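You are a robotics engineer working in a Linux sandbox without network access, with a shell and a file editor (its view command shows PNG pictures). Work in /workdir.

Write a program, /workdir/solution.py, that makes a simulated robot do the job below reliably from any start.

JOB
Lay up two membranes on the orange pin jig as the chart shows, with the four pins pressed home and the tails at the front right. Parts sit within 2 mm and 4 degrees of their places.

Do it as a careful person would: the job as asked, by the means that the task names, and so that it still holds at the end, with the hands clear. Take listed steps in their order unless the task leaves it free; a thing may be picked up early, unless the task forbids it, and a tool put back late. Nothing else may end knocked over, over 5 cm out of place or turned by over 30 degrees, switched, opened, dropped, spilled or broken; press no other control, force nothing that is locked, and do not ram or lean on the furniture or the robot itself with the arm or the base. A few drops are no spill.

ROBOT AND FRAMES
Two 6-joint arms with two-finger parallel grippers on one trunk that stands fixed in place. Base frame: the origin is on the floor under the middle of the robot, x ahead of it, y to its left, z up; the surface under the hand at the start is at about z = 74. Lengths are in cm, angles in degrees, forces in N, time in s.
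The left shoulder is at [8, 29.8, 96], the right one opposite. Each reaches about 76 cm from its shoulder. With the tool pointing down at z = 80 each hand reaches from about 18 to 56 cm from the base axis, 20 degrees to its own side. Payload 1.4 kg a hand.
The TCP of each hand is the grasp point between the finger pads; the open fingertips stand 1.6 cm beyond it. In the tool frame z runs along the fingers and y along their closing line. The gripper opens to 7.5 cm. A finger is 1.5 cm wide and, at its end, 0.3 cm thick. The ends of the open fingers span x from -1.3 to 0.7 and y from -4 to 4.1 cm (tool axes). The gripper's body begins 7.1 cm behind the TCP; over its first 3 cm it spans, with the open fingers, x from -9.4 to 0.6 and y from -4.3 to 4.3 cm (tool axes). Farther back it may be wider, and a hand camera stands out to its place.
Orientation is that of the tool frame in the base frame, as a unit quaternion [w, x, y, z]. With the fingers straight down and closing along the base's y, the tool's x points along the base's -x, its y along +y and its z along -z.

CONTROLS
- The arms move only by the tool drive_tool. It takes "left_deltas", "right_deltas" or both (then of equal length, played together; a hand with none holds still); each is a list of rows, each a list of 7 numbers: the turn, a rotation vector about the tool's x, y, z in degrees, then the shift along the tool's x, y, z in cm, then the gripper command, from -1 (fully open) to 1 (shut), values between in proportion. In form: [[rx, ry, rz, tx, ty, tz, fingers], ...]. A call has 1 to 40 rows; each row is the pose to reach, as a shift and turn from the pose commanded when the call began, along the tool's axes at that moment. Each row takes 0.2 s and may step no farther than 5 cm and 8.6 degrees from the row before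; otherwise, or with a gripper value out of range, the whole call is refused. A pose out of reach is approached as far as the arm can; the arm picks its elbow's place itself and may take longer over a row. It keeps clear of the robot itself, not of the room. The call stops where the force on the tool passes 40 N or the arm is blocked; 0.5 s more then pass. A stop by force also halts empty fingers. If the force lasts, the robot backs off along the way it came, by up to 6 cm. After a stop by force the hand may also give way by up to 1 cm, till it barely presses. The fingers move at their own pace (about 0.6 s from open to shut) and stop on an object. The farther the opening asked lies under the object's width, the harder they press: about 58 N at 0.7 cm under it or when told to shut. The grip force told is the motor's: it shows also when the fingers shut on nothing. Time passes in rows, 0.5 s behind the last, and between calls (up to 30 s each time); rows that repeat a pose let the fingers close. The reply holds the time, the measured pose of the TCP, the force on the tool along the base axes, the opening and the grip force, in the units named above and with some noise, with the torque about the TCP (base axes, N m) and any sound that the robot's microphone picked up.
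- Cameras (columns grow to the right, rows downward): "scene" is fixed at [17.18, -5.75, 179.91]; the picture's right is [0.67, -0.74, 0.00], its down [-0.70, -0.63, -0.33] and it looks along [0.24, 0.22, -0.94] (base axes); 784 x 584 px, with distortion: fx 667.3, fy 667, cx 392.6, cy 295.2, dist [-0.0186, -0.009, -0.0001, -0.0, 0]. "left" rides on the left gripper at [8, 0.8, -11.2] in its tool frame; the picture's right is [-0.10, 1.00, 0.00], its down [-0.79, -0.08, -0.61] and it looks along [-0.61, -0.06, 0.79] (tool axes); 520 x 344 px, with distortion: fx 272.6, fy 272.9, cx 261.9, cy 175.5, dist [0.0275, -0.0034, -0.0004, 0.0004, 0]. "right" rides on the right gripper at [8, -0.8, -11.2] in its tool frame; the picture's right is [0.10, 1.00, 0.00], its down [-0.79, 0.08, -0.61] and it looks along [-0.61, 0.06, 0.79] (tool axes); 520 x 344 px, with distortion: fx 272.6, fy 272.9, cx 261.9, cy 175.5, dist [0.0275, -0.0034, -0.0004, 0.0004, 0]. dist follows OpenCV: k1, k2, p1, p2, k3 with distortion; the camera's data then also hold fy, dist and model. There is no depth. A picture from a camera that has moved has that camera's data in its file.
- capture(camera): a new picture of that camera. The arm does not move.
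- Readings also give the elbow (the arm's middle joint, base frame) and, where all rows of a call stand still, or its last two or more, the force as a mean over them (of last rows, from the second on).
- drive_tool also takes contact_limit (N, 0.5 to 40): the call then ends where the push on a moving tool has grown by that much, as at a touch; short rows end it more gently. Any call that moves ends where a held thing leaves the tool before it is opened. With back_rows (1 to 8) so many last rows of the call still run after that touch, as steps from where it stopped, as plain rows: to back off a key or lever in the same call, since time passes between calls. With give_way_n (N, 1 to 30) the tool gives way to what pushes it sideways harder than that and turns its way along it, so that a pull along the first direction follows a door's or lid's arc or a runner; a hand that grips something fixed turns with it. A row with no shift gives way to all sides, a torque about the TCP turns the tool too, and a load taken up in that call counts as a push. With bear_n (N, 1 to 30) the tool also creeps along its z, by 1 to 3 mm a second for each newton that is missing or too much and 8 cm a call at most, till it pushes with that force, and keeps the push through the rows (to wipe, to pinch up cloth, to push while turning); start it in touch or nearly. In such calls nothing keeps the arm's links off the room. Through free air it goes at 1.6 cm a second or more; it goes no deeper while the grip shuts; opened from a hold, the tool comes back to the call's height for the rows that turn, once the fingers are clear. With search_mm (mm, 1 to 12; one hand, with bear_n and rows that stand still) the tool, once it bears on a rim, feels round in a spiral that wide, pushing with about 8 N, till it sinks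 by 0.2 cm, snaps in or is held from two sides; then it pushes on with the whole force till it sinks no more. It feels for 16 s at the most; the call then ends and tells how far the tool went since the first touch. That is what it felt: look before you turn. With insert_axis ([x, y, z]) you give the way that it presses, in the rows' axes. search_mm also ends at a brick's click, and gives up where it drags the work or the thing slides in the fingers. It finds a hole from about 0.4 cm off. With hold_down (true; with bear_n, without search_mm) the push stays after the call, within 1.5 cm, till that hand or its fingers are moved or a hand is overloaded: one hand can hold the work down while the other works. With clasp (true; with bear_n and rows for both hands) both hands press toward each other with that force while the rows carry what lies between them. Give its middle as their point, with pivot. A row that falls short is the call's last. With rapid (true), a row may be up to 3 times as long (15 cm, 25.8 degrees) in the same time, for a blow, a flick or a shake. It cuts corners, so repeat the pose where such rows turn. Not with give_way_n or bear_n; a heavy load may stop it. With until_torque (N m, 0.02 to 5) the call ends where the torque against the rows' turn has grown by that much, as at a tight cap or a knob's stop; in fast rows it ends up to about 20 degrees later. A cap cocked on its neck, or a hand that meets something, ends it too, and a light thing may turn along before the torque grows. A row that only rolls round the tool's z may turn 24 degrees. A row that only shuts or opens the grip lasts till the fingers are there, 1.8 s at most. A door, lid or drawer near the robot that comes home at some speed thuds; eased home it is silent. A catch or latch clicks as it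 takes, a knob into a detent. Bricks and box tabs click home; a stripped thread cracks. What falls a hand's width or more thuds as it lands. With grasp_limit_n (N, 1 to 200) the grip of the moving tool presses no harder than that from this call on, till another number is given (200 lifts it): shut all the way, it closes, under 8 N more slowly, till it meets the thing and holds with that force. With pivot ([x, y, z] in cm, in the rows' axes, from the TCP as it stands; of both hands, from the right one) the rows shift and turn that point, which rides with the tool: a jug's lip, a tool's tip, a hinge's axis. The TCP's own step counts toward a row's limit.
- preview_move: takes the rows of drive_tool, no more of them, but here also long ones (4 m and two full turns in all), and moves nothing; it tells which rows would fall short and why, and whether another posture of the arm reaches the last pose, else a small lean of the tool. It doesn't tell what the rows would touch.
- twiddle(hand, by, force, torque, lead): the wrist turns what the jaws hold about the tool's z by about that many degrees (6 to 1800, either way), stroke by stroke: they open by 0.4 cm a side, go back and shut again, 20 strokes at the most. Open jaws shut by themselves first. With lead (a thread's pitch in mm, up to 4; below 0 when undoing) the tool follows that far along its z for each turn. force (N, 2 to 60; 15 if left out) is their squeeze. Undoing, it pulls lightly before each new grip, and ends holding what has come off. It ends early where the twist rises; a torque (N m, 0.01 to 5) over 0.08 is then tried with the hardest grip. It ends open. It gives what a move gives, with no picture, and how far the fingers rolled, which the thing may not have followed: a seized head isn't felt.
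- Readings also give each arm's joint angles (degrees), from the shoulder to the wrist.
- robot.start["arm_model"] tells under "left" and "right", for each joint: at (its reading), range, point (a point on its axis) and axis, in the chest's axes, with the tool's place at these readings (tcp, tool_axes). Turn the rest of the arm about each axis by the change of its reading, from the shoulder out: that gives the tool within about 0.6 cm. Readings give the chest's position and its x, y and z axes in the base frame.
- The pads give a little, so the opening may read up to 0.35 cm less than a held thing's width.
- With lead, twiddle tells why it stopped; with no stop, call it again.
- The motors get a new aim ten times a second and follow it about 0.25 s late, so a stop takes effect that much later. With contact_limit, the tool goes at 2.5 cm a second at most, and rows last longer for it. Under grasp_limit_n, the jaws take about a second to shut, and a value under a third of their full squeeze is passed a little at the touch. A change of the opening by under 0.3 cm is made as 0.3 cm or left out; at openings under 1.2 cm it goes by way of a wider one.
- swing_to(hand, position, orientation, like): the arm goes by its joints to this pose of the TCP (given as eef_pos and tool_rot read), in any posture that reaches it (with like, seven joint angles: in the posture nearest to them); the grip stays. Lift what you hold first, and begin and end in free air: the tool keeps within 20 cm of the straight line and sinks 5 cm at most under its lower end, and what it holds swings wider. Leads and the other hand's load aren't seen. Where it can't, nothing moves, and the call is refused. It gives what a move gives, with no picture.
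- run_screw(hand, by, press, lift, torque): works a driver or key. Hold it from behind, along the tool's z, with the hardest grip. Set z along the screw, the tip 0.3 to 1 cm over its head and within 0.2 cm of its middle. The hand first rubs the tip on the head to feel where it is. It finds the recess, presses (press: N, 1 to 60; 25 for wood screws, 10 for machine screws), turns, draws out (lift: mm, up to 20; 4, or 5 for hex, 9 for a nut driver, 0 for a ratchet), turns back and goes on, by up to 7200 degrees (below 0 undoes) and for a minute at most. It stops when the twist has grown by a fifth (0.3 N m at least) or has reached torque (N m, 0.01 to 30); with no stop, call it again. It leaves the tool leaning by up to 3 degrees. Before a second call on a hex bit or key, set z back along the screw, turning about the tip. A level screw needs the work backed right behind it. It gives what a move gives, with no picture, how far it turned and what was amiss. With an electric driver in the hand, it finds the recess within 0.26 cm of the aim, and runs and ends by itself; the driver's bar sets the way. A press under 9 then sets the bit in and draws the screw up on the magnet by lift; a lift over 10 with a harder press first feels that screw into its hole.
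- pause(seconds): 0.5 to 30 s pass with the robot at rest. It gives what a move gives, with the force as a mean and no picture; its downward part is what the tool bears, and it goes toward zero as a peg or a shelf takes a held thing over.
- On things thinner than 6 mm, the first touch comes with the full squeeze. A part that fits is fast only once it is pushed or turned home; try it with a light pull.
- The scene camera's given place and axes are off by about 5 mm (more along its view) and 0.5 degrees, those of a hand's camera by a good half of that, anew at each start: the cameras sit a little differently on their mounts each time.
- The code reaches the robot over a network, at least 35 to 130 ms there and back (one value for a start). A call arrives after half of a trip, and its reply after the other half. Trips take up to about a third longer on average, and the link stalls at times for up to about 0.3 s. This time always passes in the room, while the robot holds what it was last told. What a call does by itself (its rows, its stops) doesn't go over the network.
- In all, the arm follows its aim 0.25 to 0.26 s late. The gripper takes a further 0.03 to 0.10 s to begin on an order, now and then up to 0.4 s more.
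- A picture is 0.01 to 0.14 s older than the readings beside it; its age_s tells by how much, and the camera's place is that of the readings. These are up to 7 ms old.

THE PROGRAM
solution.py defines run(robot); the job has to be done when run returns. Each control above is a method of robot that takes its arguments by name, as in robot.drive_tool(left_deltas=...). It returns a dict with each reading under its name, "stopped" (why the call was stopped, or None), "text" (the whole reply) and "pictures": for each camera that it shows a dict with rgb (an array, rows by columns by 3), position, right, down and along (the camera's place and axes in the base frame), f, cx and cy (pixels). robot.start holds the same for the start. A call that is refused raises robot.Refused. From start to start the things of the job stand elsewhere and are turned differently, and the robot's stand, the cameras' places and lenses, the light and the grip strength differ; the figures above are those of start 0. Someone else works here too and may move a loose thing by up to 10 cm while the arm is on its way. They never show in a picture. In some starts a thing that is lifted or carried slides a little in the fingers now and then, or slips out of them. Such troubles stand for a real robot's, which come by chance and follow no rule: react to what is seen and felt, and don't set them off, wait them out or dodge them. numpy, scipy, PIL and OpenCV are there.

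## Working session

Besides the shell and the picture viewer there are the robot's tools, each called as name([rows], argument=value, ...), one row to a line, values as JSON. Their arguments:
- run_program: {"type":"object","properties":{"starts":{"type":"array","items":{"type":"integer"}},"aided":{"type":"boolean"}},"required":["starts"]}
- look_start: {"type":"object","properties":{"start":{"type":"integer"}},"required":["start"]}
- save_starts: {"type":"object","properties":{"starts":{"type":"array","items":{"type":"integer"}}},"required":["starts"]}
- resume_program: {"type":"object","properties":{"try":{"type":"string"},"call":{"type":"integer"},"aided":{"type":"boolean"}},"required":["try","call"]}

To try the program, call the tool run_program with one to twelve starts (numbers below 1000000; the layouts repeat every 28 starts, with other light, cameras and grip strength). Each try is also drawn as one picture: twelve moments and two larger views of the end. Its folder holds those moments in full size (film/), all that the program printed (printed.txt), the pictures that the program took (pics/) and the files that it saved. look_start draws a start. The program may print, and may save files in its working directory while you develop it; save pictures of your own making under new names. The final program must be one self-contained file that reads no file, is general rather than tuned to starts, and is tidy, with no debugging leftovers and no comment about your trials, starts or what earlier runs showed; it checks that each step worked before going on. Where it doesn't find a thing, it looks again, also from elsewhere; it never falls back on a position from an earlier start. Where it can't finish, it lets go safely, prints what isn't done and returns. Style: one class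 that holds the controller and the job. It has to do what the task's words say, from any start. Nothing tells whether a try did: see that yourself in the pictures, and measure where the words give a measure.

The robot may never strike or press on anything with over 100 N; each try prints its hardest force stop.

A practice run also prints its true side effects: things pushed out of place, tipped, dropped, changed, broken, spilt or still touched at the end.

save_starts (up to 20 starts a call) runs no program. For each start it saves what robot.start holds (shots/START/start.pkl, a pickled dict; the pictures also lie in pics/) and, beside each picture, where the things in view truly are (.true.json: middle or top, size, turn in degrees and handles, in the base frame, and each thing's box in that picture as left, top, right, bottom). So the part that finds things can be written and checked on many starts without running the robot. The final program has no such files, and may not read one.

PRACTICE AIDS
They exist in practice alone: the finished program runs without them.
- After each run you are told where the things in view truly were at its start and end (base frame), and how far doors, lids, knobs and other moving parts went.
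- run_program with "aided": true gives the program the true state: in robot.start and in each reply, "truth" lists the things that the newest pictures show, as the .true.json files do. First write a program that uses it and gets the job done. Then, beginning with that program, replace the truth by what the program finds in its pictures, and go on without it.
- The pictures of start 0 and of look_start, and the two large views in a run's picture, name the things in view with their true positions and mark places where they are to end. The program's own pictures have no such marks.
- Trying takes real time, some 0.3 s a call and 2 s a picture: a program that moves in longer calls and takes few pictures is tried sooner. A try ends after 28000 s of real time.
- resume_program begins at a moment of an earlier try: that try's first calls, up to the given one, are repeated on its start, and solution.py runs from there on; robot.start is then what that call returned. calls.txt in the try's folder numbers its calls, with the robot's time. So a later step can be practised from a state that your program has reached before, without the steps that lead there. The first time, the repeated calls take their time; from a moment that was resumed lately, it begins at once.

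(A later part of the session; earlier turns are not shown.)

```bash
cd /workdir; cat p1_vision.py
```

```text
"""Lay up two keypad membranes on the pin jig.

Lengths are in cm and angles in degrees.  Poses are 4 x 4 matrices.  A part's own frame lies in
its top face: x along it toward the tails, y toward the pin holes, z up.
"""
import itertools
from types import SimpleNamespace

import cv2
import numpy as np
from numpy.linalg import inv, norm
from scipy import fft
from scipy.spatial.transform import Rotation

TABLE_Z = 74.0
PLATE_Z = 75.2                          # top of the jig and of the pin block
REST_Z = 76.05                          # a film on its rest
JIG_YAW, JIG_RADIUS = -90.0, 15.7       # tails to the right; the circle that the jig sweeps as it turns
HALVES = ((-1.2, -4.2), (-1.2, 4.2))    # middles of the two lay-ups on the jig
HOLES = ((-7.9, 1.3), (7.9, 1.3))       # pin holes of a film
SOCKETS = (-5.1, -1.7, 1.7, 5.1)        # pin places along the block
LAYERS = ("green", "white", "clear")
PIN_DEPTH = 1.0                         # of a pin in the block, or home in its bush
GRIP_WIDTHS = {"pin": 0.8, "block": 4.0, **dict.fromkeys(LAYERS, 5.6)}
EXTENTS = {"jig": (-13, 13, 8.8), "block": (-7, 7, 2), "rest": (-9, 9, 11.8), "pin": (-0.4, 0.4, 0.4),
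           "green": (-9, 12.8, 2.8), "white": (-9, 9, 2.8), "clear": (-9, 12.8, 2.8)}   # least x, most x, half width
SOLIDS = {"jig": [(-13, 13, -8.8, 8.8, 0)], "block": [(-7, 7, -2, 2, 0)],      # boxes: x from, to, y from, to, top
          "pin": [(-0.4, 0.4, -0.4, 0.4, 3)],
          "rest": [(-7.5, 7.5, -11.5, 11.5, -1.55)] + [(-6.7, 6.7, y - 1.5, y + 1.5, -0.05) for y in (-9, 0, 9)],
          "white": [(-9, 9, -2.8, 2.8, 0)],
          **dict.fromkeys(("green", "clear"), [(-9, 9, -2.8, 2.8, 0), (9, 12.8, -2.4, -0.6, 0)])}
HOME_PIN = (-0.4, 0.4, -0.4, 0.4, 2)
RIB_PITCH = 9.0                         # of the films on a rest
OPEN = 7.5
FINGER = np.array([(0.5, 0.87, -1.6), (0.5, 0.25, 1.6), (0.5, 0, 1.6), (-0.72, 0, 1.6), (-3.19, 0, -1.8)])


# ---------------------------------------------------------------- poses

def pose(rotation=None, position=(0, 0, 0)):
    matrix = np.eye(4)
    if rotation is not None:
        matrix[:3, :3] = rotation
    matrix[:3, 3] = position
    return matrix


def shift(x=0.0, y=0.0, z=0.0):
    return pose(None, (x, y, z))


def turn(x=0.0, y=0.0, z=0.0):
    """The pose turned by this rotation vector."""
    return pose(cv2.Rodrigues(np.radians([x, y, z]))[0])


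def level(x, y, z, yaw):
    return shift(x, y, z) @ turn(z=yaw)


def rotation_vector(matrix):
    return Rotation.from_matrix(matrix[:3, :3]).as_rotvec(degrees=True)


def yaw_of(matrix):
    return float(np.degrees(np.arctan2(matrix[1, 0], matrix[0, 0])))


def tilt_of(matrix):
    return float(np.degrees(np.arccos(np.clip(matrix[2, 2], -1, 1))))


def wrap(angle):
    return (angle + 180) % 360 - 180


def apply(matrix, points):
    return np.asarray(points, float) @ matrix[:3, :3].T + matrix[:3, 3]


def upright(matrix):
    """The nearest proper rotation."""
    left, _, right = np.linalg.svd(matrix)
    return left @ right


def footprint(kind, margin=0.0):
    """The corners of a part."""
    low, high, half = np.array(EXTENTS[kind]) + (-margin, margin, margin)
    return np.array([(low, -half, 0), (high, -half, 0), (high, half, 0), (low, half, 0)])


def covers(kind, points, margin=0.0):
    """Whether points (x, y, ... in a part's frame) lie over or under that part."""
    low, high, half = EXTENTS[kind]
    return (points[0] > low - margin) & (points[0] < high + margin) & (abs(points[1]) < half + margin)


def distance(first, second):
    """How far apart two poses are, seen from above."""
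    return float(norm(first[:2, 3] - second[:2, 3]))


def flattened(frame, height=None):
    return level(*frame[:2, 3], frame[2, 3] if height is None else height, yaw_of(frame))


def laid_pose(kind, index):
    """Where a film belongs on a half, in the jig's frame."""
    return shift(*HALVES[index], 0.08 * (LAYERS.index(kind) + 1))


def holes_off(frame):
    """How far the holes of a film at this pose, in the frame of its place, lie beside and above their bushes."""
    holes = np.c_[HOLES, (0, 0)]
    miss = apply(frame, holes) - holes
    return SimpleNamespace(aside=norm(miss[:, :2], axis=1).max(), lower=miss[:, 2].min(), upper=miss[:, 2].max())


def pushed_jig(frame, spot, way):
    """Where the jig comes to lie when a spot of it is pushed along `way`."""
    step = way / 4
    for _ in range(4):
        sideways = frame[:2, :2] @ (-spot[1, 3], spot[0, 3])
        spin = sideways @ step / ((0.9 * JIG_RADIUS) ** 2 + sideways @ sideways)
        frame = shift(*(step - spin * sideways)) @ frame @ turn(z=np.degrees(spin))
    return frame


# ---------------------------------------------------------------- edge models of the parts
# A model is a table of edge points: x, y, z, the level normal toward the brighter side, and a group.

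OUTLINE, DOTS, MARKS, LAID = 0, 1, 2, 3


def circle_edges(x, y, radius, bright, group, count=6):
    angle = (np.arange(count) + 0.5) * 2 * np.pi / count
    out = np.c_[np.cos(angle), np.sin(angle)]
    return np.c_[[x, y] + radius * out, np.zeros(count), -out if bright else out, np.full(count, group)]


def line_edges(start, end, group, step=0.6):
    """An edge that has its brighter side on the left."""
    start, end = np.array(start, float), np.array(end, float)
    length = norm(end - start)
    count = max(2, round(length / step))
    along = (end - start) / length
    points = start + np.outer((np.arange(count) + 0.5) / count, end - start)
    return np.c_[points, np.tile([0, -along[1], along[0], group], (count, 1))]


def box_edges(x0, x1, y0, y1, bright, group, step=0.6):
    corners = [(x0, y0), (x1, y0), (x1, y1), (x0, y1)][::1 if bright else -1]
    return np.vstack([line_edges(corners[i - 1], corners[i], group, step) for i in range(4)])


def dot_edges(x, y, radius, bright):
    return np.vstack([circle_edges(x + 1.9 * i, y + 1.7 * j, radius, bright, DOTS)
                      for i in range(-3, 4) for j in (-1, 0, 1)])


def film_model(kind):
    sides = [((-8.7, -2.8), (8.3, -2.8)), ((8.7, 2.8), (-8.7, 2.8)), ((-9, 2.5), (-9, -2.5))]
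    if kind == "white":
        sides += [((9, -2.3), (9, 2.5))]
    else:
        sides += [((9, -0.4), (9, 2.5)), ((9.2, -2.4), (12.7, -2.4)), ((12.7, -0.6), (9.2, -0.6)),
                  ((12.8, -2.3), (12.8, -0.7))]
    parts = [line_edges(a, b, OUTLINE) for a, b in sides]
    parts += [dot_edges(0, 0, 0.4, False) if kind == "white" else dot_edges(0, 0, 0.27, True)]
    parts += [circle_edges(x, y, 0.6, False, MARKS, 16) for x, y in HOLES]
    return np.vstack(parts)


def jig_model():
    parts = [line_edges((-12.5, -8.8), (12.5, -8.8), OUTLINE), line_edges((12.5, 8.8), (-12.5, 8.8), OUTLINE)]
    for low, high in ((-8.4, -4.4), (-1.3, 4.0), (7.1, 8.4)):
        parts += [line_edges((13, low), (13, high), OUTLINE, 0.4), line_edges((-13, high), (-13, low), OUTLINE, 0.4)]
    for x, y in HALVES:
        parts += [dot_edges(x, y, 0.23, False)]
        for x0, x1, y0, y1 in ((9.6, 12, -2.5, -0.5), (-10.1, -9.3, 0.6, 1.8), (-10.1, -9.3, -2.2, -1),
                               (-4.6, -3.4, -3.8, -3.1)):
            parts += [box_edges(x + x0, x + x1, y + y0, y + y1, False, MARKS, 0.35)]
    return np.vstack(parts)


def block_models(eye):
    """The block as seen from `eye`: each side that faces it may show best at its top or at its foot."""
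    def toward(edges):
        return ((eye[:2] - edges[:, :2]) * edges[:, 3:5]).sum(1) / norm(eye[:2] - edges[:, :2], axis=1)

    top, rims = MODELS["block"], np.vstack([circle_edges(x, 0, 0.45, False, DOTS, 16) for x in SOCKETS])
    end, side = ((toward(top) < 0) & (abs(top[:, axis]) > 0.5) for axis in (3, 4))
    return [np.vstack([top + np.outer(low, (0, 0, TABLE_Z - PLATE_Z, 0, 0, 0)), rims[toward(rims) > 0.3]])
            for low in (0 * end, end, side, end | side)]


def laid_edges(kind, index):
    """The outline and dots of a film that is laid on a half of the jig."""
    model = MODELS[kind][(MODELS[kind][:, 5] != MARKS) & (MODELS[kind][:, 0] < 9.1)]
    return np.c_[apply(laid_pose(kind, index), model[:, :3]), model[:, 3:5], np.full(len(model), LAID)]


MODELS = {"jig": jig_model(), "block": box_edges(-7, 7, -2, 2, True, OUTLINE, 0.35),
          **{kind: film_model(kind) for kind in LAYERS}}


# ---------------------------------------------------------------- pictures

BRIGHTNESS = np.float32([0.2, 0.7, 0.1])


def make_view(picture):
    """A picture with its lens, its camera's pose as read, and its colour gradients."""
    rgb = np.asarray(picture["rgb"])[..., :3].astype(np.float32)
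    smooth = cv2.GaussianBlur(rgb, (0, 0), 0.7)
    grey = smooth @ BRIGHTNESS
    scale = 1 / (8 * (cv2.GaussianBlur(grey, (0, 0), 3)[..., None] + 25))
    axes = np.array([picture["right"], picture["down"], picture["along"]], float).T
    dist = np.zeros(5) if picture.get("dist") is None else np.array(picture["dist"], float)
    return SimpleNamespace(
        rgb=rgb, grey=grey, pose=pose(upright(axes), picture["position"]), dist=dist,
        focal=np.array([picture["f"], picture.get("fy", picture["f"])]),
        centre=np.array([picture["cx"], picture["cy"]]), hidden=np.zeros(grey.shape, np.uint8),
        gradients=(cv2.Sobel(smooth, -1, 1, 0) * scale, cv2.Sobel(smooth, -1, 0, 1) * scale))


def project(view, points):
    """Pixels of points that are given in the camera's frame."""
    depth = np.maximum(points[..., 2], 0.1)
    x, y = np.clip(points[..., 0] / depth, -1.8, 1.8), np.clip(points[..., 1] / depth, -1.8, 1.8)
    k1, k2, p1, p2, _ = view.dist
    r2 = x * x + y * y
    gain = 1 + r2 * (k1 + k2 * r2)
    bent = np.stack([x * gain + 2 * p1 * x * y + p2 * (r2 + 2 * x * x),
                     y * gain + 2 * p2 * x * y + p1 * (r2 + 2 * y * y)], -1)
    return bent * view.focal + view.centre


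def rays(view, pixels):
    """Directions in the camera's frame, with z = 1."""
    lens = np.array([[view.focal[0], 0, view.centre[0]], [0, view.focal[1], view.centre[1]], [0, 0, 1]])
    flat = cv2.undistortPoints(np.asarray(pixels, float).reshape(-1, 1, 2), lens, view.dist)[:, 0]
    return np.c_[flat, np.ones(len(flat))]


def sample(image, pixels):
    pixels = np.asarray(pixels, np.float32)
    grid = pixels if pixels.ndim == 3 else pixels[None]
    values = cv2.remap(image, grid[..., 0], grid[..., 1], cv2.INTER_LINEAR, borderMode=cv2.BORDER_REPLICATE)
    return values if pixels.ndim == 3 else values[0]


def in_sight(view, pixels, margin=2):
    rows, columns = view.grey.shape
    inside = ((pixels >= margin) & (pixels <= (columns - 1 - margin, rows - 1 - margin))).all(-1)
    return inside & (sample(view.hidden, pixels) == 0)


def hide(view, frame, points, margin=3):
    """Mark the outline of these points (of a frame given in the camera's) as hidden."""
    hull = cv2.convexHull(np.round(project(view, apply(frame, points))).astype(np.int32))
    cv2.fillConvexPoly(view.hidden, hull, 255)
    cv2.polylines(view.hidden, [hull], True, 255, 2 * margin + 1)


def hide_fingers(view, tool, width):
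    for side in (-1, 1):
        for piece in (((0.5, 0, 1.6), (0.5, 0.25, 1.6), (-0.6, 0, 1.6), (0.5, 0.85, -1.6), (-9.4, 0, -7.1)),
                      ((0.5, 0, -1.6), (0.5, 0.85, -1.6), (0.5, 2.4, -5), (0.5, 2.7, -6.3), (0.5, 2.4, -9),
                       (-9.4, 0, -7.1))):
            hide(view, tool, [(x, side * (width / 2 + y), z) for x, y, z in piece])
    hide(view, tool, [(0.5, y, z) for y in (-4.5, 4.5) for z in (-6.3, -9.5)])


def plane_pixels(view, plane, half, density):
    """Pixels of a square grid in a plane (given in the camera's frame)."""
    xs, ys = (np.arange(-round(h * density), round(h * density) + 1) / density for h in half)
    x, y = np.meshgrid(xs, ys)
    return project(view, apply(plane, np.dstack([x, y, 0 * x])))


def colours_at(view, frame, points):
    """The colours at those of the points that can be seen."""
    pixels = project(view, apply(frame, points))
    return sample(view.rgb, pixels)[in_sight(view, pixels)] + 5


def edge_matches(view, points, across, reach, signed):
    """For each edge point: its pixel, its normal, and how far along that the picture's edge lies."""
    pixels = project(view, points)
    steps = project(view, points + 0.05 * across[0]) - pixels
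    tangent = project(view, points + 0.05 * across[1]) - pixels
    normal = tangent[:, ::-1] * (1, -1) / (norm(tangent, axis=1)[:, None] + 1e-9)
    per_cm = (steps * normal).sum(1) / 0.05
    normal *= np.sign(per_cm)[:, None]
    span = np.maximum(reach * abs(per_cm), 2.0)
    places = np.linspace(-1, 1, 25)
    line = pixels[:, None] + (span[:, None] * places)[..., None] * normal[:, None]
    right, down = (sample(gradient, line) for gradient in view.gradients)
    change = right * normal[:, :1, None] + down * normal[:, 1:, None]
    rise = np.sqrt((change ** 2).mean(-1)) * np.where(signed[:, None], np.sign(change @ BRIGHTNESS), 1)
    middle, steepest = rise[:, 1:-1], np.sqrt((right ** 2 + down ** 2).mean(-1))[:, 1:-1]
    peak = (middle >= rise[:, :-2]) & (middle > rise[:, 2:]) & (middle > 0.7 * steepest)
    merit = peak * np.sqrt(np.maximum(middle, 0)) * np.exp(-places[1:-1] ** 2)
    best, rows = merit.argmax(1), np.arange(len(points))
    before, at, after = rise[rows, best], rise[rows, best + 1], rise[rows, best + 2]
    fine = (after - before) / np.maximum(2 * (2 * at - before - after), 1e-9)
    offset = (places[best + 1] + np.clip(fine, -0.5, 0.5) * (places[1] - places[0])) * span
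    strength = np.where(peak[rows, best], at, 0)
    return pixels, normal, offset, strength, span


def track(view, frame, model, doubt=(1.5, 1.5, 5, 1, 1, 0.5), signed=True):
    """Fit a model's pose (in the camera's frame) to the edges near it.

    `doubt` tells how far the given pose may be off: three turns, then three shifts.  Unless
    `signed`, either side of an outline or dot may be the brighter one."""
    points, outward, groups = model[:, :3], np.c_[model[:, 3:5], np.zeros(len(model))], model[:, 5]
    sideways = np.cross([0, 0, 1], outward)
    stiffness = np.diag(1 / np.r_[np.radians(doubt[:3]), doubt[3:]] ** 2)
    signed = (groups == MARKS) | (signed & (groups != LAID))
    moved = np.zeros(6)
    for reach in (0.6, 0.4, 0.25, 0.15, 0.15):
        across = (outward @ frame[:3, :3].T, sideways @ frame[:3, :3].T)
        pixels, normal, offset, strength, span = edge_matches(view, apply(frame, points), across, reach, signed)
        seen = in_sight(view, pixels)
        found = seen & (strength > 0.008)
        if found.sum() < 10:
            return None
        inside = apply(frame, points[found])
        pull = normal[found] * view.focal / inside[:, 2:]
        slope = np.c_[pull, -(pull * inside[:, :2]).sum(1) / inside[:, 2]] @ frame[:3, :3]
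        jacobian = np.c_[np.cross(points[found], slope), slope]
        trust = np.clip(strength[found] / 0.03, 0, 1) / 0.5 ** 2
        step, weight = np.zeros(6), trust
        for softness in (0.8, 0.4, 0.25, 0.18):
            miss = offset[found] - jacobian @ step
            weight = trust / (1 + (miss / (softness * span[found])) ** 2) ** 2
            information = jacobian.T @ (weight[:, None] * jacobian)
            step = np.linalg.solve(information + stiffness, jacobian.T @ (weight * offset[found]) - stiffness @ moved)
        moved += step
        frame = frame @ pose(cv2.Rodrigues(step[:3])[0], step[3:])
    hit = found & (abs(offset) < 1.0)
    share = [hit[groups == group].sum() / max(1, seen[groups == group].sum()) for group in (OUTLINE, DOTS, MARKS, LAID)]
    worth = np.where(groups == MARKS, 2, 1)
    return SimpleNamespace(frame=frame, hit=hit, seen=seen, share=share, fit=hit.sum() / seen.sum(), shown=seen.mean(),
                           score=float(worth @ (2.3 * hit - 1.3 * seen)))


def best_fit(fits):
    return max(filter(None, fits), key=lambda fit: fit.score, default=None)


def search(view, planes, kind, model, radius, yaws, count=8, density=4):
    """The best few rough poses of a part in these planes, within `radius` (x, y) of their origins."""
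    half = np.array(radius, float) + norm(model[:, :2], axis=1).max() + 1
    middle = np.round(half * density).astype(int)
    shape = [fft.next_fast_len(2 * n + 1) for n in middle[::-1]]
    low = middle - np.round(np.array(radius) * density).astype(int)
    window = (slice(low[1], 2 * middle[1] - low[1] + 1), slice(low[0], 2 * middle[0] - low[0] + 1))
    waves = np.add.outer(fft.fftfreq(shape[0]) ** 2, fft.fftfreq(shape[1]) ** 2)
    blur = np.exp(-2 * (np.pi * 0.7) ** 2 * waves).astype(np.float32) / len(model)
    templates = []
    for spin in np.exp(1j * np.radians(yaws)):
        places = (model[:, 0] + 1j * model[:, 1]) * spin * density
        template = np.zeros(shape, np.complex64)
        np.add.at(template, (np.round(places.imag).astype(int), np.round(places.real).astype(int)),
                  (model[:, 3] + 1j * model[:, 4]) * spin)
        templates.append(blur * np.conj(fft.fft2(template)))
    results = []
    for plane in planes:
        pixels = plane_pixels(view, plane, middle / density, 2 * density)
        grey = cv2.GaussianBlur(np.log(sample(view.grey, pixels) + 25), (0, 0), 1.2)[::2, ::2]
        field = (cv2.Sobel(grey, -1, 1, 0) + 1j * cv2.Sobel(grey, -1, 0, 1)) / 8
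        field *= in_sight(view, pixels[::2, ::2]) / (abs(field) + 0.03)
        spectrum = fft.fft2(field.astype(np.complex64), shape)
        scores = np.array([fft.ifft2(spectrum * template).real[window] for template in templates])
        for _ in range(2 * count):
            index, row, column = np.unravel_index(scores.argmax(), scores.shape)
            frame = plane @ level(*((low + (column, row) - middle) / density), 0, yaws[index])
            alike, gap = abs(wrap(np.array(yaws) - yaws[index])) < 15, density
            if kind_fits(view, frame, kind):
                results.append((float(scores[index, row, column]), frame))
            else:
                alike, gap = slice(None), 3 * density
            scores[alike, max(0, row - gap):row + gap + 1, max(0, column - gap):column + gap + 1] = -1
    return [frame for _, frame in sorted(results, key=lambda result: -result[0])[:count + len(planes) // 3]]


def kind_fits(view, frame, kind):
    """Whether the colour of a fitted part is that of its kind; glare may whiten much of it."""
    if kind == "block":
        points = [(x, y, 0) for x in np.linspace(-6.4, 6.4, 9) for y in (-1.5, 1.5)]
    elif kind == "jig":
        points = [(x, y, 0) for x in np.linspace(-12, 12, 13) for y in (-8.3, 0, 8)]
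    else:
        points = [(x, y, 0) for x in np.arange(-6.65, 7, 1.9) for y in (-2.45, -0.85, 0.85, 2.45)]
    red, green, blue = colours_at(view, frame, points).T
    if len(red) < 4:
        return False
    if kind == "jig":
        return np.percentile(red / np.maximum(green, blue), 70) > 1.25
    if kind == "block":
        return np.median(green / red) < 1.3 and np.median(red / blue) < 1.35 and np.median(green) > 80
    return (np.percentile(green ** 2 / (red * blue), 70) > 1.45) == (kind == "green")


def tab_is_missing(view, frame):
    """Whether the picture lacks the blue tab where a clear film at this pose would have it."""
    _, green, blue = colours_at(view, frame, [(x, y, 0) for x in (11.7, 12.1, 12.5) for y in (-2, -1.5, -1)]).T
    return len(blue) > 4 and np.percentile(blue / green, 70) < 1.12


def find(view, kind, near, radius, yaws, model, spread=0, steady=False):
    """The best fit of a part within `radius` of a pose (base frame), or None.

    With a `spread`, planes that are tilted by so many degrees, and higher and lower ones, are tried too.
    `steady` tells that the pose stems from a picture taken close by, and deserves more trust."""
    expected = inv(view.pose) @ near
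    planes = [expected @ shift(z=1.4 * up) @ turn(spread * x, spread * y)
              for x, y, up in itertools.product((0, -1, 1) if spread else (0,), repeat=3)]
    lean, height = (spread, 1.5) if spread else (1.5, 0.3 if steady else 0.6)
    doubt, fits = (lean, lean, 8, 2, 2, height), []
    for frame in search(view, planes, kind, model, radius, yaws) + [expected]:
        for edges in block_models(inv(frame)[:3, 3]) if kind == "block" else [model]:
            fit = track(view, frame, edges, doubt)
            fit = track(view, fit.frame, edges, doubt) if fit and fit.fit > 0.3 else None
            if fit and kind_fits(view, fit.frame, kind):
                moved = inv(expected) @ fit.frame
                aside = norm(moved[:2, 3])
                fit.score -= (tilt_of(moved) / lean) ** 2 + (moved[2, 3] / height) ** 2 + 8 * (moved[0, 0] < 0)
                fit.score -= 4 * min(aside, 3) + 14 * steady * min(aside / 0.45, 1) ** 2
                fits += [fit] if tilt_of(moved) < 8 + 2 * spread else []
    return best_fit(fits)


def find_fingers(view, width):
    """The tool's pose in the camera's frame, as the open fingers' outlines show it; or None."""
    tips, edges = apply(view.tool, (0, 0, 1.6)), []
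    for side in (-1, 1):
        corners = apply(view.tool, FINGER * (1, side, 1) + (0, side * width / 2, 0))
        for start, end, count in zip(corners, corners[1:], (12, 3, 6, 10)):
            along = end[:2] / end[2] - start[:2] / start[2]
            across = np.r_[side * along[::-1] * (1, -1) / norm(along), OUTLINE]
            points = start - tips + np.outer((np.arange(count) + 0.5) / count, end - start)
            edges.append(np.c_[points, np.tile(across, (count, 1))])
    fits = [track(view, shift(*tips) @ shift(x, y), np.vstack(edges), (0.3, 0.3, 0.5, 0.5, 0.5, 0.6), signed=False)
            for x in (0, -0.35, 0.35) for y in (0, -0.25, 0.25)]
    fit = best_fit(fits)
    return shift(*(fit.frame[:3, 3] - tips)) @ view.tool if fit and fit.fit > 0.7 else None


def find_pin(view, middle, radius, step):
    """The foot of the likeliest pin that stands on the table within `radius` of `middle`, and how well it shows."""
    x, y = np.meshgrid(*(centre + np.arange(-half, half + step / 2, step) for centre, half in zip(middle, radius)))
    feet, camera = np.dstack([x, y, 0 * x + TABLE_Z]), inv(view.pose)
    away = (feet - view.pose[:3, 3]) * (1, 1, 0)
    away /= norm(away, axis=2)[..., None] + 1e-9
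    side = np.cross(away, (0, 0, 1))
    pixels = project(view, apply(camera, feet))
    colour, free = np.log(view.rgb + 10), in_sight(view, pixels)
    if free.sum() < 20:
        return None, 0
    red, green, _ = np.moveaxis(colour - np.median(sample(colour, pixels)[free], axis=0), 2, 0)
    unlike_table = np.clip(np.maximum(red / 0.5, (red - green) / 0.2), 0, 1).astype(np.float32)

    def mean(places, unseen):
        values = []
        for out, across, up in places:
            pixels = project(view, apply(camera, feet + out * away + across * side + (0, 0, up)))
            values.append(np.where(in_sight(view, pixels), sample(unlike_table, pixels), unseen))
        return np.mean(values, axis=0)

    body = mean([(0, across, up) for across in (-0.28, 0, 0.28) for up in (0, 0.7, 1.4, 2.1)]
                + [(-0.3, 0, 0), (0, 0, 2.5), (0, 0, 2.8)], 0)
    flanks = [mean([(0, across, up) for up in (0, 0.7, 1.4, 2.1, 2.8)], 0.3) for across in (-0.58, 0.58)]
    ends = mean([(-0.6, 0, 0), (-0.8, 0, 0), (0.25, 0, 3), (0.5, 0, 3)], 0.3)
    score = cv2.GaussianBlur(body - 0.7 * np.maximum(*flanks) - 0.4 * ends, (0, 0), 0.06 / step)
    best = np.unravel_index(score.argmax(), score.shape)
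    return feet[best], score[best]
```

```bash
cd /workdir; cat p2_arm.py; sed -n 1,400p p3_job.py
```

```text
# ---------------------------------------------------------------- the arms

DOWN = turn(y=180)      # fingers straight down, the camera toward -x


def arm_geometry(model, chest):
    """Link lengths and joint ranges of one arm, from its model."""
    used = [0, 1, 3, 4, 5, 6]
    base, shoulder, elbow, wrist, _, roll = np.array(model["point"], float)[used]
    axes, reading = np.array(model["axis"], float)[used], np.array(model["at"], float)[used]
    tool = pose(upright(np.array(model["tool_axes"], float).T), model["tcp"])
    side = np.array(model["point"], float)[5]
    centre = roll + axes[5] * ((side - roll) @ axes[5])
    upper, fore = elbow - shoulder, wrist - elbow
    bend = np.degrees(np.arccos(upper @ fore / norm(upper) / norm(fore)))
    return SimpleNamespace(
        base=np.r_[base[:2], shoulder[2]] + chest, sign=np.sign(axes[0][2]), shoulder=norm((shoulder - base)[:2]),
        upper=norm(upper), fore=norm(fore), kink=reading[2] - bend, drop=norm(centre - wrist),
        centre=apply(inv(tool), centre), ranges=np.array(model["range"], float)[used])


def wrist_pose(heading, pitch, sideways, roll):
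    return turn(z=heading) @ turn(y=-pitch) @ turn(x=sideways) @ DOWN @ turn(z=roll)


def wrist_angles(arm, tool):
    """The angles that `wrist_pose` takes for this tool pose."""
    centre = apply(tool, arm.centre) - arm.base
    heading = np.degrees(np.arctan2(centre[1], centre[0]))
    local = turn(z=-heading) @ tool
    pitch, sideways = np.degrees([np.arctan2(local[0, 2], -local[2, 2]), np.arcsin(np.clip(local[1, 2], -1, 1))])
    return np.array([heading, pitch, sideways, yaw_of(wrist_pose(0, pitch, sideways, 0).T @ local)])


def joints_for(arm, tool):
    """Joint angles for a tool pose, and the slack to the nearest limit: degrees, or 3.5 a cm of reach."""
    centre = apply(tool, arm.centre) - arm.base
    heading, pitch, sideways, roll = wrist_angles(arm, tool)
    pitch = np.radians(pitch)
    out = norm(centre[:2]) - arm.shoulder - arm.drop * np.sin(pitch)
    up = centre[2] + arm.drop * np.cos(pitch)
    cosine = (out ** 2 + up ** 2 - arm.upper ** 2 - arm.fore ** 2) / (2 * arm.upper * arm.fore)
    bend = np.arccos(np.clip(cosine, -1, 1))
    lean = np.degrees(np.arctan2(out, up) - np.arctan2(arm.fore * np.sin(bend), arm.upper + arm.fore * np.cos(bend)))
    elbow = np.degrees(bend) + arm.kink
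    angles = np.array([arm.sign * heading, lean, elbow, 180 - lean - elbow - np.degrees(pitch),
                       90 - arm.sign * sideways, arm.sign * roll])
    stretch = 3.5 * (arm.upper + arm.fore - 0.2 - np.hypot(out, up))
    return angles, min(stretch, (angles - arm.ranges[:, 0]).min(), (arm.ranges[:, 1] - angles).min())


def poses_between(arm, start, end, step):
    """Tool poses along a straight line, turning the way that the wrist allows."""
    first, last = wrist_angles(arm, start), wrist_angles(arm, end)
    swing = abs(last - first) @ (0, 1, 1, 0) + abs((last - first) @ (1, 0, 0, -1))
    count = max(1, int(np.ceil(max(norm(end[:3, 3] - start[:3, 3]) / step, swing / 7))))
    return [pose(wrist_pose(*(first + share * (last - first)))[:3, :3], (start + share * (end - start))[:3, 3])
            for share in np.arange(1, count + 1) / count]


def bearing(arm, frame):
    """The direction from the shoulder to a pose, measured in that pose's frame."""
    out = frame[:2, 3] - arm.base[:2]
    return np.degrees(np.arctan2(out[1], out[0])) - yaw_of(frame)


def grip_pose(x, z, heading, pitch=0.0, roll=0.0):
    """A tool pose whose fingertips stand at (x, 0, z) of a part.

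    The camera looks along `heading`; a positive `pitch` points the fingers that way too, and
    `roll` leans the tool about the part's x."""
    return shift(x, 0, z) @ turn(x=roll) @ turn(z=heading) @ turn(y=-pitch) @ DOWN @ shift(z=-1.6)


def dip(tool):
    """How far the fingertips of a tool that holds a film reach under z = 0."""
    return -apply(tool, [(x, y, 1.6) for x in (-0.7, 0.5) for y in (-3, 3)])[:, 2].min()


def finger_points(width):
    """Points all over the lower ends of both fingers."""
    return np.array([(x, side * (width / 2 + y), z) for z, back, thick in ((1.6, 0.72, 0.25), (0.8, 1.3, 0.4), (-0.6, 2.3, 0.7))
                     for x in (0.5, -back / 3, -back) for y in (0, thick) for side in (-1, 1)])


def hand_points(width):
    """The outermost points of a hand: fingertips, finger slides and camera."""
    half = width / 2
    return np.array([(x, side * y, z) for side in (-1, 1) for x, y, z in (
        (0, half + 0.3, 1.6), (0.5, half + 2.7, -6.3), (-9.4, max(half + 2.7, 4.3), -7.1), (10.4, 2.5, -10.5))])


# ---------------------------------------------------------------- the job

TRAVEL_Z, CARRY_Z = 81.9, 78.7          # the lowest point of an empty and of a loaded hand between places
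BODY_X, BODY_Z = 16.7, 86.0             # the hands keep ahead of the trunk, or above it
FILM_SQUEEZE, FULL_SQUEEZE = 10, 200
FILM_PUSH, REST_PUSH, PIN_PUSH = 5, 18, 28
FILM_GAP, PIN_GAP = 7.0, 2.6            # openings of the fingers round a film and a pin
NUDGE = 4.3                             # how far the jig or a rest is pulled to bring it within reach
BUSHES = [shift(*half) @ shift(*hole) for half in HALVES[::-1] for hole in HOLES]
TRIES = 12
LEANS = sorted((abs(roll) / 3 + 2 * abs(pitch), roll, pitch)        # of a film over its pins: cost, roll, pitch
               for roll in (0, 5, -5, 10, -10, 15, -15) for pitch in (0, 3, -3))
FILM_GRIPS = sorted((abs(x) / 3 + (depth < 0.8) + abs(pitch) / 10 + abs(roll) / 2, x, depth, heading, pitch, roll)
                    for x in (0, -2.5, 2.5, -5, 5) for depth in (0.55, 0.85) for heading in (0, 180)
                    for pitch in (0, 10, 20, 28, -10, -20) for roll in (0, 5, -5, 10, -10))
FILM_POINTS = np.array([(x, y, 0) for x in np.linspace(-9, 9, 13) for y in (-2.8, -1.9, 0, 1.9, 2.8)])


class MembraneJob:
    """Drives both arms by what their cameras see, sets the pins and lays up the films."""

    def __init__(self, robot):
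        self.robot, self.state = robot, robot.start
        chest = np.array(robot.start["chest position"], float)
        self.hands = [SimpleNamespace(name=name, side=side, arm=arm_geometry(robot.start["arm_model"][name], chest),
                                      error=np.eye(4), gauged=False, parked=False, width=OPEN, load=None, mounts=[],
                                      watched=None)
                      for name, side in (("left", 1), ("right", -1))]
        for hand in self.hands:
            hand.mount = inv(make_view(robot.start["pictures"][hand.name]).pose) @ self.reading(hand)
            hand.lens = self.see(hand, robot.start)
        self.parts = []
        self.front, self.wall = 30.0, 42.0      # between these x there is table, with nothing tall on it
        self.sockets = []               # where pins may stand: the kind of part, and the pin's foot in its frame
        self.pins = []                  # the bushes whose pins are home
        self.laid = [0, 0]              # how many films lie on each half
        self.seat = None                # the block's pose in the jig's frame, while it stands there

    # ------------------------------------------------------------ moving

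    def reading(self, hand):
        w, x, y, z = self.state[hand.name + "_tool_rot"]
        return pose(Rotation.from_quat([x, y, z, w]).as_matrix(), self.state[hand.name + "_eef_pos"])

    def opening(self, hand):
        return self.state[hand.name + "_width"]

    def tool(self, hand):
        """Where the tool is: its reading, less the error that the camera has shown."""
        read = self.reading(hand)
        return pose(hand.error[:3, :3] @ read[:3, :3], read[:3, 3] + hand.error[:3, 3])

    @staticmethod
    def aim(hand, goal):
        """The reading at which the tool is at `goal`."""
        return pose(hand.error[:3, :3].T @ goal[:3, :3], goal[:3, 3] - hand.error[:3, 3])

    def slack(self, hand, goal, width):
        """Positive where the arm can take this pose, clear of the trunk; in degrees, roughly."""
        aim = self.aim(hand, goal)
        points = apply(aim, hand_points(width))
        gap = np.maximum(points[:, 0] - BODY_X, np.minimum(points[:, 2] - BODY_Z, points[:, 0] - 11)).min()
        return min(joints_for(hand.arm, aim)[1], 10 * gap)

    def overhang(self, points):
        """How far each point lies beyond the free space in front of the chart."""
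        return points[:, 0] - self.wall - 0.35 * (points[:, 2] - TABLE_Z)

    def strain(self, hand, goals, width):
        """The cost of working at these poses: none with room to spare, endless beyond the arm's limits."""
        slack = min(self.slack(hand, goal, width) for goal in goals)
        points = apply(goals[0], hand_points(width))
        clear = (self.overhang(points) < 0) | (points[:, 2] < TABLE_Z + 5)
        aside = self.known("jig") and abs(goals[0][1, 3] - self.known("jig")[0].frame[1, 3]) > 24
        return max(0, 13 - slack) ** 2 / 25 if slack > 1 and (aside or clear.all()) else np.inf

    def clearance(self, points, margin=0.0, but=None):
        """How high each point is above what lies under it.  Things count as wider by the margin."""
        solids = [(part.frame, box) for part in self.parts if part is not but for box in SOLIDS[part.kind]]
        solids += [(jig.frame @ BUSHES[index], HOME_PIN) for jig in self.known("jig") for index in self.pins]
        frames, boxes = (np.array(column) for column in zip(*solids))
        x, y, z = ((points - frames[:, None, :3, 3]) @ frames[:, :3, :3]).T
        x0, x1, y0, y1, top = boxes.T
        over = (x > x0 - margin) & (x < x1 + margin) & (y > y0 - margin) & (y < y1 + margin)
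        return np.minimum(np.where(over, z - top, np.inf).min(1), points[:, 2] - TABLE_Z)

    def room(self, tool, width, margin, but=None):
        """How far the fingers could sink from this pose."""
        return self.clearance(apply(tool, finger_points(width)), margin, but).min()

    def within_reach(self, hand, goal, spare=1):
        """The pose itself, or else the nearest one at its height that the arm can take."""
        out = goal[:2, 3] - hand.arm.base[:2]
        for step in sorted(np.arange(-30, 12, 0.75), key=abs):
            moved = shift(*(step * out / norm(out))) @ goal
            if self.slack(hand, moved, hand.width) > spare:
                return moved
        return goal

    def drive(self, hand, goal=None, width=None, step=3.5, wait=0, **options):
        """Move in a straight line; then `wait` rows stand still."""
        hand.width = hand.width if width is None else width
        hand.parked = False
        start = self.reading(hand)
        path = poses_between(hand.arm, start, start if goal is None else self.aim(hand, goal), step)
        rows = [[*rotation_vector(move).tolist(), *move[:3, 3].tolist(), 1 - 2 * hand.width / OPEN]
                for move in inv(start) @ path[:22]]
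        self.state = self.robot.drive_tool(**{hand.name + "_deltas": rows + rows[-1:] * wait}, **options)
        if hand.load and not self.holds(hand, hand.load.kind):
            self.note("slipped", hand.load.kind, self.opening(hand), self.tool(hand)[:3, 3])
            self.unload(hand)
        elif len(path) > len(rows) and not self.state["stopped"] and "out of reach" not in self.state["text"]:
            self.drive(hand, goal, step=step, wait=wait, **options)

    def press(self, hand, force, goal=None, **options):
        """Bear straight down with this force, standing still or on the way to `goal`."""
        downward = self.tool(hand)[:3, :3].T @ (0, 0, -1)
        self.drive(hand, goal, step=0.5, bear_n=force, insert_axis=downward.tolist(), **options)

    def holds(self, hand, kind):
        """Whether a part of this kind is between the shut fingers."""
        return -0.5 < self.opening(hand) - GRIP_WIDTHS[kind] < 0.7

    def unload(self, hand):
        """Note that the load has left the hand, and where."""
        load, hand.load = hand.load, None
        last = self.tool(hand) @ load.frame
        if load.kind in LAYERS:
            self.add(load.kind, flattened(last, PLATE_Z), loose=True)
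        elif load.kind == "block":
            self.add("block", flattened(last, (load.origin @ load.frame)[2, 3]))
        else:
            places = [("block", shift(x, 0, -PIN_DEPTH)) for x in SOCKETS]
            places += [("jig", bush @ shift(z=-0.3)) for index, bush in enumerate(BUSHES) if index not in self.pins]
            self.sockets += [(kind, foot) for kind, foot in places for part in self.known(kind)
                             if distance(part.frame @ foot, last) < 1.5]

    def travel(self, hand, goal, width=None):
        """Go to a pose, above everything that lies on the table and in front of the chart."""
        for other in self.hands:
            if other is not hand and not other.parked and goal[1, 3] * hand.side < 40:
                self.park(other)
        start, load, hand.watched = self.tool(hand), hand.load, None
        outline, floor = hand_points(OPEN), TRAVEL_Z
        if load:
            underside = load.frame @ shift(z=(TABLE_Z - PLATE_Z) * (load.kind == "block"))
            outline = np.vstack([hand_points(hand.width), apply(underside, footprint(load.kind))])
            floor, width = CARRY_Z, None

        def lift(poses, back):
            points = np.vstack([apply(tool, outline) for tool in poses])
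            return shift(-back * max(0.0, self.overhang(points).max() + 1), 0, max(0.0, floor - points[:, 2].min()))

        way = [lift([end], False) @ end for end in (start, goal)]
        if distance(start, goal) > 12 or norm(rotation_vector(inv(start) @ goal)) > 25:
            ends = [self.within_reach(hand, lift([end], True) @ end) for end in way]
            ends = lift(poses_between(hand.arm, *ends, 4), True) @ ends
            tightest = min(poses_between(hand.arm, *ends, 4), key=lambda tool: self.slack(hand, tool, hand.width))
            detour = [self.within_reach(hand, tightest, 4)] * bool(self.slack(hand, tightest, hand.width) < 0)
            way[1:1] = [ends[0], *detour, ends[1]]
        for count, point in enumerate(way + [goal]):
            point = self.within_reach(hand, point)
            move = inv(self.tool(hand)) @ point
            if hand.load is load and (norm(move[:3, 3]) > 0.8 or norm(rotation_vector(move)) > 3):
                self.drive(hand, point, width if count else None)
        if width is not None and abs(self.opening(hand) - width) > 0.3:
            self.drive(hand, width=width, wait=1)

    def rise(self, hand, height):
        self.drive(hand, shift(z=height) @ self.tool(hand), step=1.0)

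    def let_go(self, hand, width):
        if hand.load:
            self.unload(hand)
        self.drive(hand, width=width, wait=2)
        self.rise(hand, 3)

    def put_down(self, hand):
        """Set the load down at its resting place; False if it left the hand before."""
        if hand.load:
            self.rise(hand, 1)
        if hand.load:
            self.travel(hand, shift(z=2.5) @ hand.load.origin)
        if hand.load:
            self.gauge(hand, self.see(hand))
            self.drive(hand, shift(z=0.1) @ hand.load.origin, step=0.5, wait=1)
        if not hand.load:
            return False
        self.let_go(hand, min(OPEN, self.opening(hand) + 1.5))
        return True

    def park(self, hand):
        if not hand.parked:
            self.travel(hand, shift(25, 45 * hand.side, 98) @ DOWN)
            hand.parked = True

    # ------------------------------------------------------------ looking

    def see(self, hand, reply=None):
        """A picture of a hand's camera.  The first few with open fingers show how it sits on its mount."""
        view = make_view((reply or self.robot.capture(camera=hand.name))["pictures"][hand.name])
        view.tool = hand.mount
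        if len(hand.mounts) < 5 and not hand.load and self.opening(hand) > FILM_GAP - 0.2:
            mount = find_fingers(view, self.opening(hand))
            if mount is not None:
                hand.mounts.append(mount[:3, 3])
                view.tool = hand.mount = pose(mount[:3, :3], np.median(hand.mounts, axis=0))
        view.pose = self.tool(hand) @ inv(view.tool)
        hide_fingers(view, view.tool, self.opening(hand))
        if hand.load and hand.load.kind in LAYERS:
            self.measure_load(hand.load, view)
        return view

    def measure_load(self, load, view):
        """See whether the held film has slid in the fingers, and hide it in the picture."""
        fits = []
        for tip, sink in ((0, 0), (0, -0.5), (5, 0), (-5, 0), (10, 0), (-10, 0), (17, 0), (-17, 0)):
            tipped = shift(z=1.1) @ turn(y=tip) @ shift(z=-1.1)
            fit = track(view, view.tool @ tipped @ load.frame @ shift(z=sink), MODELS[load.kind],
                        (2, 4, 1, 0.4, 0.15, 0.4), signed=False)
            if fit and fit.fit > 0.5:
                fit.score -= abs(tip) + 6 * abs(sink)
                fits.append(fit)
        fit = best_fit(fits)
        self.note("load", load.kind, *(("fit %.2f" % fit.fit, np.array(fit.share), (inv(view.tool @ load.frame) @ fit.frame)[:3, 3], rotation_vector(inv(view.tool @ load.frame) @ fit.frame)) if fit else ("not seen",)))
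        if fit:
            load.frame = inv(view.tool) @ fit.frame
        hide(view, view.tool @ load.frame, MODELS[load.kind][:, :3])

    def add(self, kind, frame, loose=False):
        self.parts.append(SimpleNamespace(kind=kind, frame=frame, loose=loose, rest=None, moved=0.0, misses=0))
        return self.parts[-1]

    def forget(self, part):
        self.parts = [other for other in self.parts if other is not part]

    def known(self, *kinds):
        return [part for part in self.parts if part.kind in kinds]

    def rest_near(self, film):
        return next((rest for rest in self.known("rest") if distance(rest.frame, film.frame) < 21), None)

    def films_on(self, rest):
        return [film for film in self.known(*LAYERS) if film.rest is rest and not film.loose]

    def lacking(self, kind):
        """How many parts of this kind the job still needs and has not found."""
        if kind in LAYERS:
            held = sum(hand.load.kind == kind for hand in self.hands if hand.load)
            return sum(count <= LAYERS.index(kind) for count in self.laid) - len(self.known(kind)) - held
        return 1 - len(self.known(kind)) - (kind == "block" and self.seat is not None)

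    def survey(self, view, middle, radius, spread=0):
        """Note the parts in a picture that have not been found yet."""
        for part in self.known("jig", "block", *LAYERS):
            hide(view, inv(view.pose) @ part.frame, footprint(part.kind, 1))
        for kind in ("jig", "white", "green", "clear", "block"):
            height = REST_Z if kind in LAYERS else PLATE_Z
            while self.lacking(kind) > 0:
                fit = find(view, kind, level(*middle, height, 0), radius, np.arange(-180, 180, 4.0),
                           self.model_of(kind, np.array([0, 0, 100])), spread)
                self.note("survey", kind, fit and (round(fit.fit, 2), round(fit.shown, 2), (view.pose @ fit.frame)[:3, 3], yaw_of(view.pose @ fit.frame)))
                if not fit or (min(fit.fit, fit.shown) < 0.8 if kind == "block" else fit.fit < 0.62 or fit.shown < 0.5):
                    break
                self.add(kind, flattened(view.pose @ fit.frame, height), kind in LAYERS and bool(self.known("rest")))
                hide(view, fit.frame, footprint(kind))

    def look_around(self, *kinds):
        """Look with the scene camera, then with the hands, till the parts of these kinds are found."""
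        for hand in self.hands:
            self.park(hand)
        self.survey(make_view(self.robot.capture(camera="scene")["pictures"]["scene"]), (46, 10), (30, 60))
        for x, y, side in [(x, y, side) for y in (8, 38) for side in (1, -1) for x in (26, 38)]:
            if all(self.lacking(kind) <= 0 for kind in kinds):
                return
            hand = self.hands[side < 0]
            self.travel(hand, shift(x, side * y, 98) @ DOWN, OPEN)
            self.survey(self.see(hand), (x + 10, side * y), (22, 28), 4)
        lost = [kind for kind in kinds if self.lacking(kind) > 0]
        if lost:
            raise RuntimeError("could not find: " + ", ".join(lost))

    def part(self, kind):
        if not self.known(kind):
            self.look_around(kind)
        return self.known(kind)[0]

    def model_of(self, kind, eye):
        """The edges of a part as seen from `eye`; on the jig, laid films take the place of what they cover."""
        model = MODELS[kind]
        for height in (0, 0.6, 1.2) if kind == "jig" and self.seat is not None else ():
            sight = model[:, :3] + (eye - model[:, :3]) * height / eye[2]
            model = model[~covers("block", apply(inv(self.seat), sight).T, 0.5)]
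        for index, (x, y) in enumerate(HALVES if kind == "jig" else ()):
            if self.laid[index]:
                covered = (abs(model[:, 1] - y) < 3.0) & (model[:, 0] - x > -9.1) & (model[:, 5] != OUTLINE)
                model = np.vstack([model[~covered], laid_edges(LAYERS[min(self.laid[index], 2) - 1], index)])
        return model

    def hide_twins(self, view, film):
        """Hide the other films of a film's kind, laid or not."""
        twins = [other.frame for other in self.known(film.kind) if other is not film]
        twins += [jig.frame @ laid_pose(film.kind, index) for jig in self.known("jig")
                  for index, count in enumerate(self.laid) if count > LAYERS.index(film.kind)]
        for frame in twins:
            hide(view, inv(view.pose) @ frame, footprint(film.kind))

    def measure(self, hand, part, view=None):
        """Find a part with a hand's camera.  The tilt and height of the jig or block show the arm's error."""
        view = view or self.see(hand)
        if part.kind == "pin":
            return self.measure_pin(hand, part, view)
        yaws = np.arange(-44, 45, 4.0)
        if part.kind in LAYERS or (part.kind == "jig" and not self.pins):
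            yaws = np.r_[yaws, yaws + 180]
        if part.loose:
            self.hide_twins(view, part)
        fit, model = None, self.model_of(part.kind, (inv(part.frame) @ view.pose)[:3, 3])
        steady = hand.watched is part
        for spread in (0, 5, 10) if part.loose else (0, 5):
            if not fit or fit.fit < 0.85:
                fit = best_fit([fit, find(view, part.kind, part.frame, (12, 12), yaws, model, spread, steady)])
        if not fit or fit.fit < 0.55 or fit.hit.sum() < 30:
            self.note("measure failed", hand.name, part.kind, fit and (fit.fit, fit.hit.sum()))
            return False
        seen, tcp = view.pose @ fit.frame, self.tool(hand)[:3, 3]
        found = flattened(seen, part.frame[2, 3])
        if part.kind in LAYERS:
            correction = np.eye(4)
        elif tilt_of(seen) > 4 + 25 * (fit.fit - 0.6):
            self.note("measure failed by tilt", hand.name, part.kind, fit.fit, tilt_of(seen))
            return False
        elif not hand.gauged and distance(found, part.frame) < 5 and abs(yaw_of(inv(found) @ part.frame)) < 9:
            correction = part.frame @ inv(seen)
        else:
            correction = shift(*tcp) @ pose((found @ inv(seen))[:3, :3]) @ shift(*-tcp)
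            correction[2, 3] += (found - correction @ seen)[2, 3]
        self.note("measure", hand.name, part.kind, "fit %.2f n %d" % (fit.fit, fit.hit.sum()), np.array(fit.share), "tilt %.1f" % tilt_of(seen), "d", apply(correction, tcp) - tcp, "moved", (inv(part.frame) @ correction @ seen)[:3, 3], "%.1f" % yaw_of(inv(part.frame) @ correction @ seen), "at", (correction @ seen)[:3, 3], "%.0f" % yaw_of(correction @ seen))
        hand.error = pose(correction[:3, :3] @ hand.error[:3, :3], hand.error[:3, 3] + apply(correction, tcp) - tcp)
        hand.gauged, hand.watched, part.frame = True, part, correction @ seen
        view.pose = self.tool(hand) @ inv(view.tool)
        if part.rest and not part.loose:
            part.loose = fit.shown > 0.7 and (tilt_of(part.frame) > 8 or abs(part.frame[2, 3] - REST_Z) > 1.2)
            if not part.loose:
                self.follow(part)
        if part.kind == "jig":
            self.wall = max(self.wall, part.frame[0, 3] + EXTENTS["jig"][2] + 2)
        return True

    def follow(self, film):
        """A film on its rest shows where the rest and the other films on it are."""
        rest = film.rest
        if (inv(rest.frame @ film.rib) @ film.frame)[0, 0] < 0:
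            film.rib = film.rib @ turn(z=180)
        rest.frame = flattened(film.frame) @ inv(film.rib)
        for other in self.films_on(rest):
            other.frame = other.frame if other is film else rest.frame @ other.rib

    def shows(self, hand, tool, part):
        """Whether a hand's camera has enough of a part in its picture when the tool is at this pose."""
        points = apply(hand.mount @ inv(tool) @ part.frame, MODELS[part.kind][:, :3])
        return in_sight(hand.lens, project(hand.lens, points)).sum() > 80

    def gauge(self, hand, view):
        """Learn the arm's error here from the jig or the block, where the picture shows enough of one."""
        for part in self.known("jig", "block"):
            if self.shows(hand, self.tool(hand), part) and self.measure(hand, part, view):
                return

    def look_at(self, hand, part):
        """Measure a part from a good height and give the picture; forget the part if it is not there."""
        above = flattened(part.frame) @ turn(z=bearing(hand.arm, part.frame)) @ shift(-2)
        for aside, height in ((0, 12), (35, 15), (-35, 15)):
            self.travel(hand, self.within_reach(hand, above @ grip_pose(0, height, aside, 10), 14), OPEN)
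            view = self.see(hand)
            if self.measure(hand, part, view):
                return view
        self.forget(part)
        if part.kind == "jig":
            hand.error, hand.gauged = np.eye(4), False
        return None

    def approach(self, hand, part, grip, width):
        """Lower the empty hand to `grip` (a pose in the part's frame), or onto what the part lies on.

        Gives up where the part is not where the grip was planned for."""
        planned, gap = part.frame, np.inf
        self.travel(hand, shift(z=7) @ part.frame @ grip, width)
        for count, height in enumerate((2.2, 0, 0, 0, 0)):
            if not self.measure(hand, part):
                self.look_at(hand, part)
                return False
            moved, goal = inv(planned) @ part.frame, part.frame @ grip
            if norm(moved[:2, 3]) > 2.5 or norm(rotation_vector(moved)) > 9 or self.slack(hand, goal, width) < -1:
                return False
            miss, last_gap = inv(goal) @ self.tool(hand), gap
            gap, aside = (self.tool(hand) - goal)[2, 3], distance(self.tool(hand), goal)
            blocked = count > 2 and gap > max(0.25, last_gap - 0.15)
```

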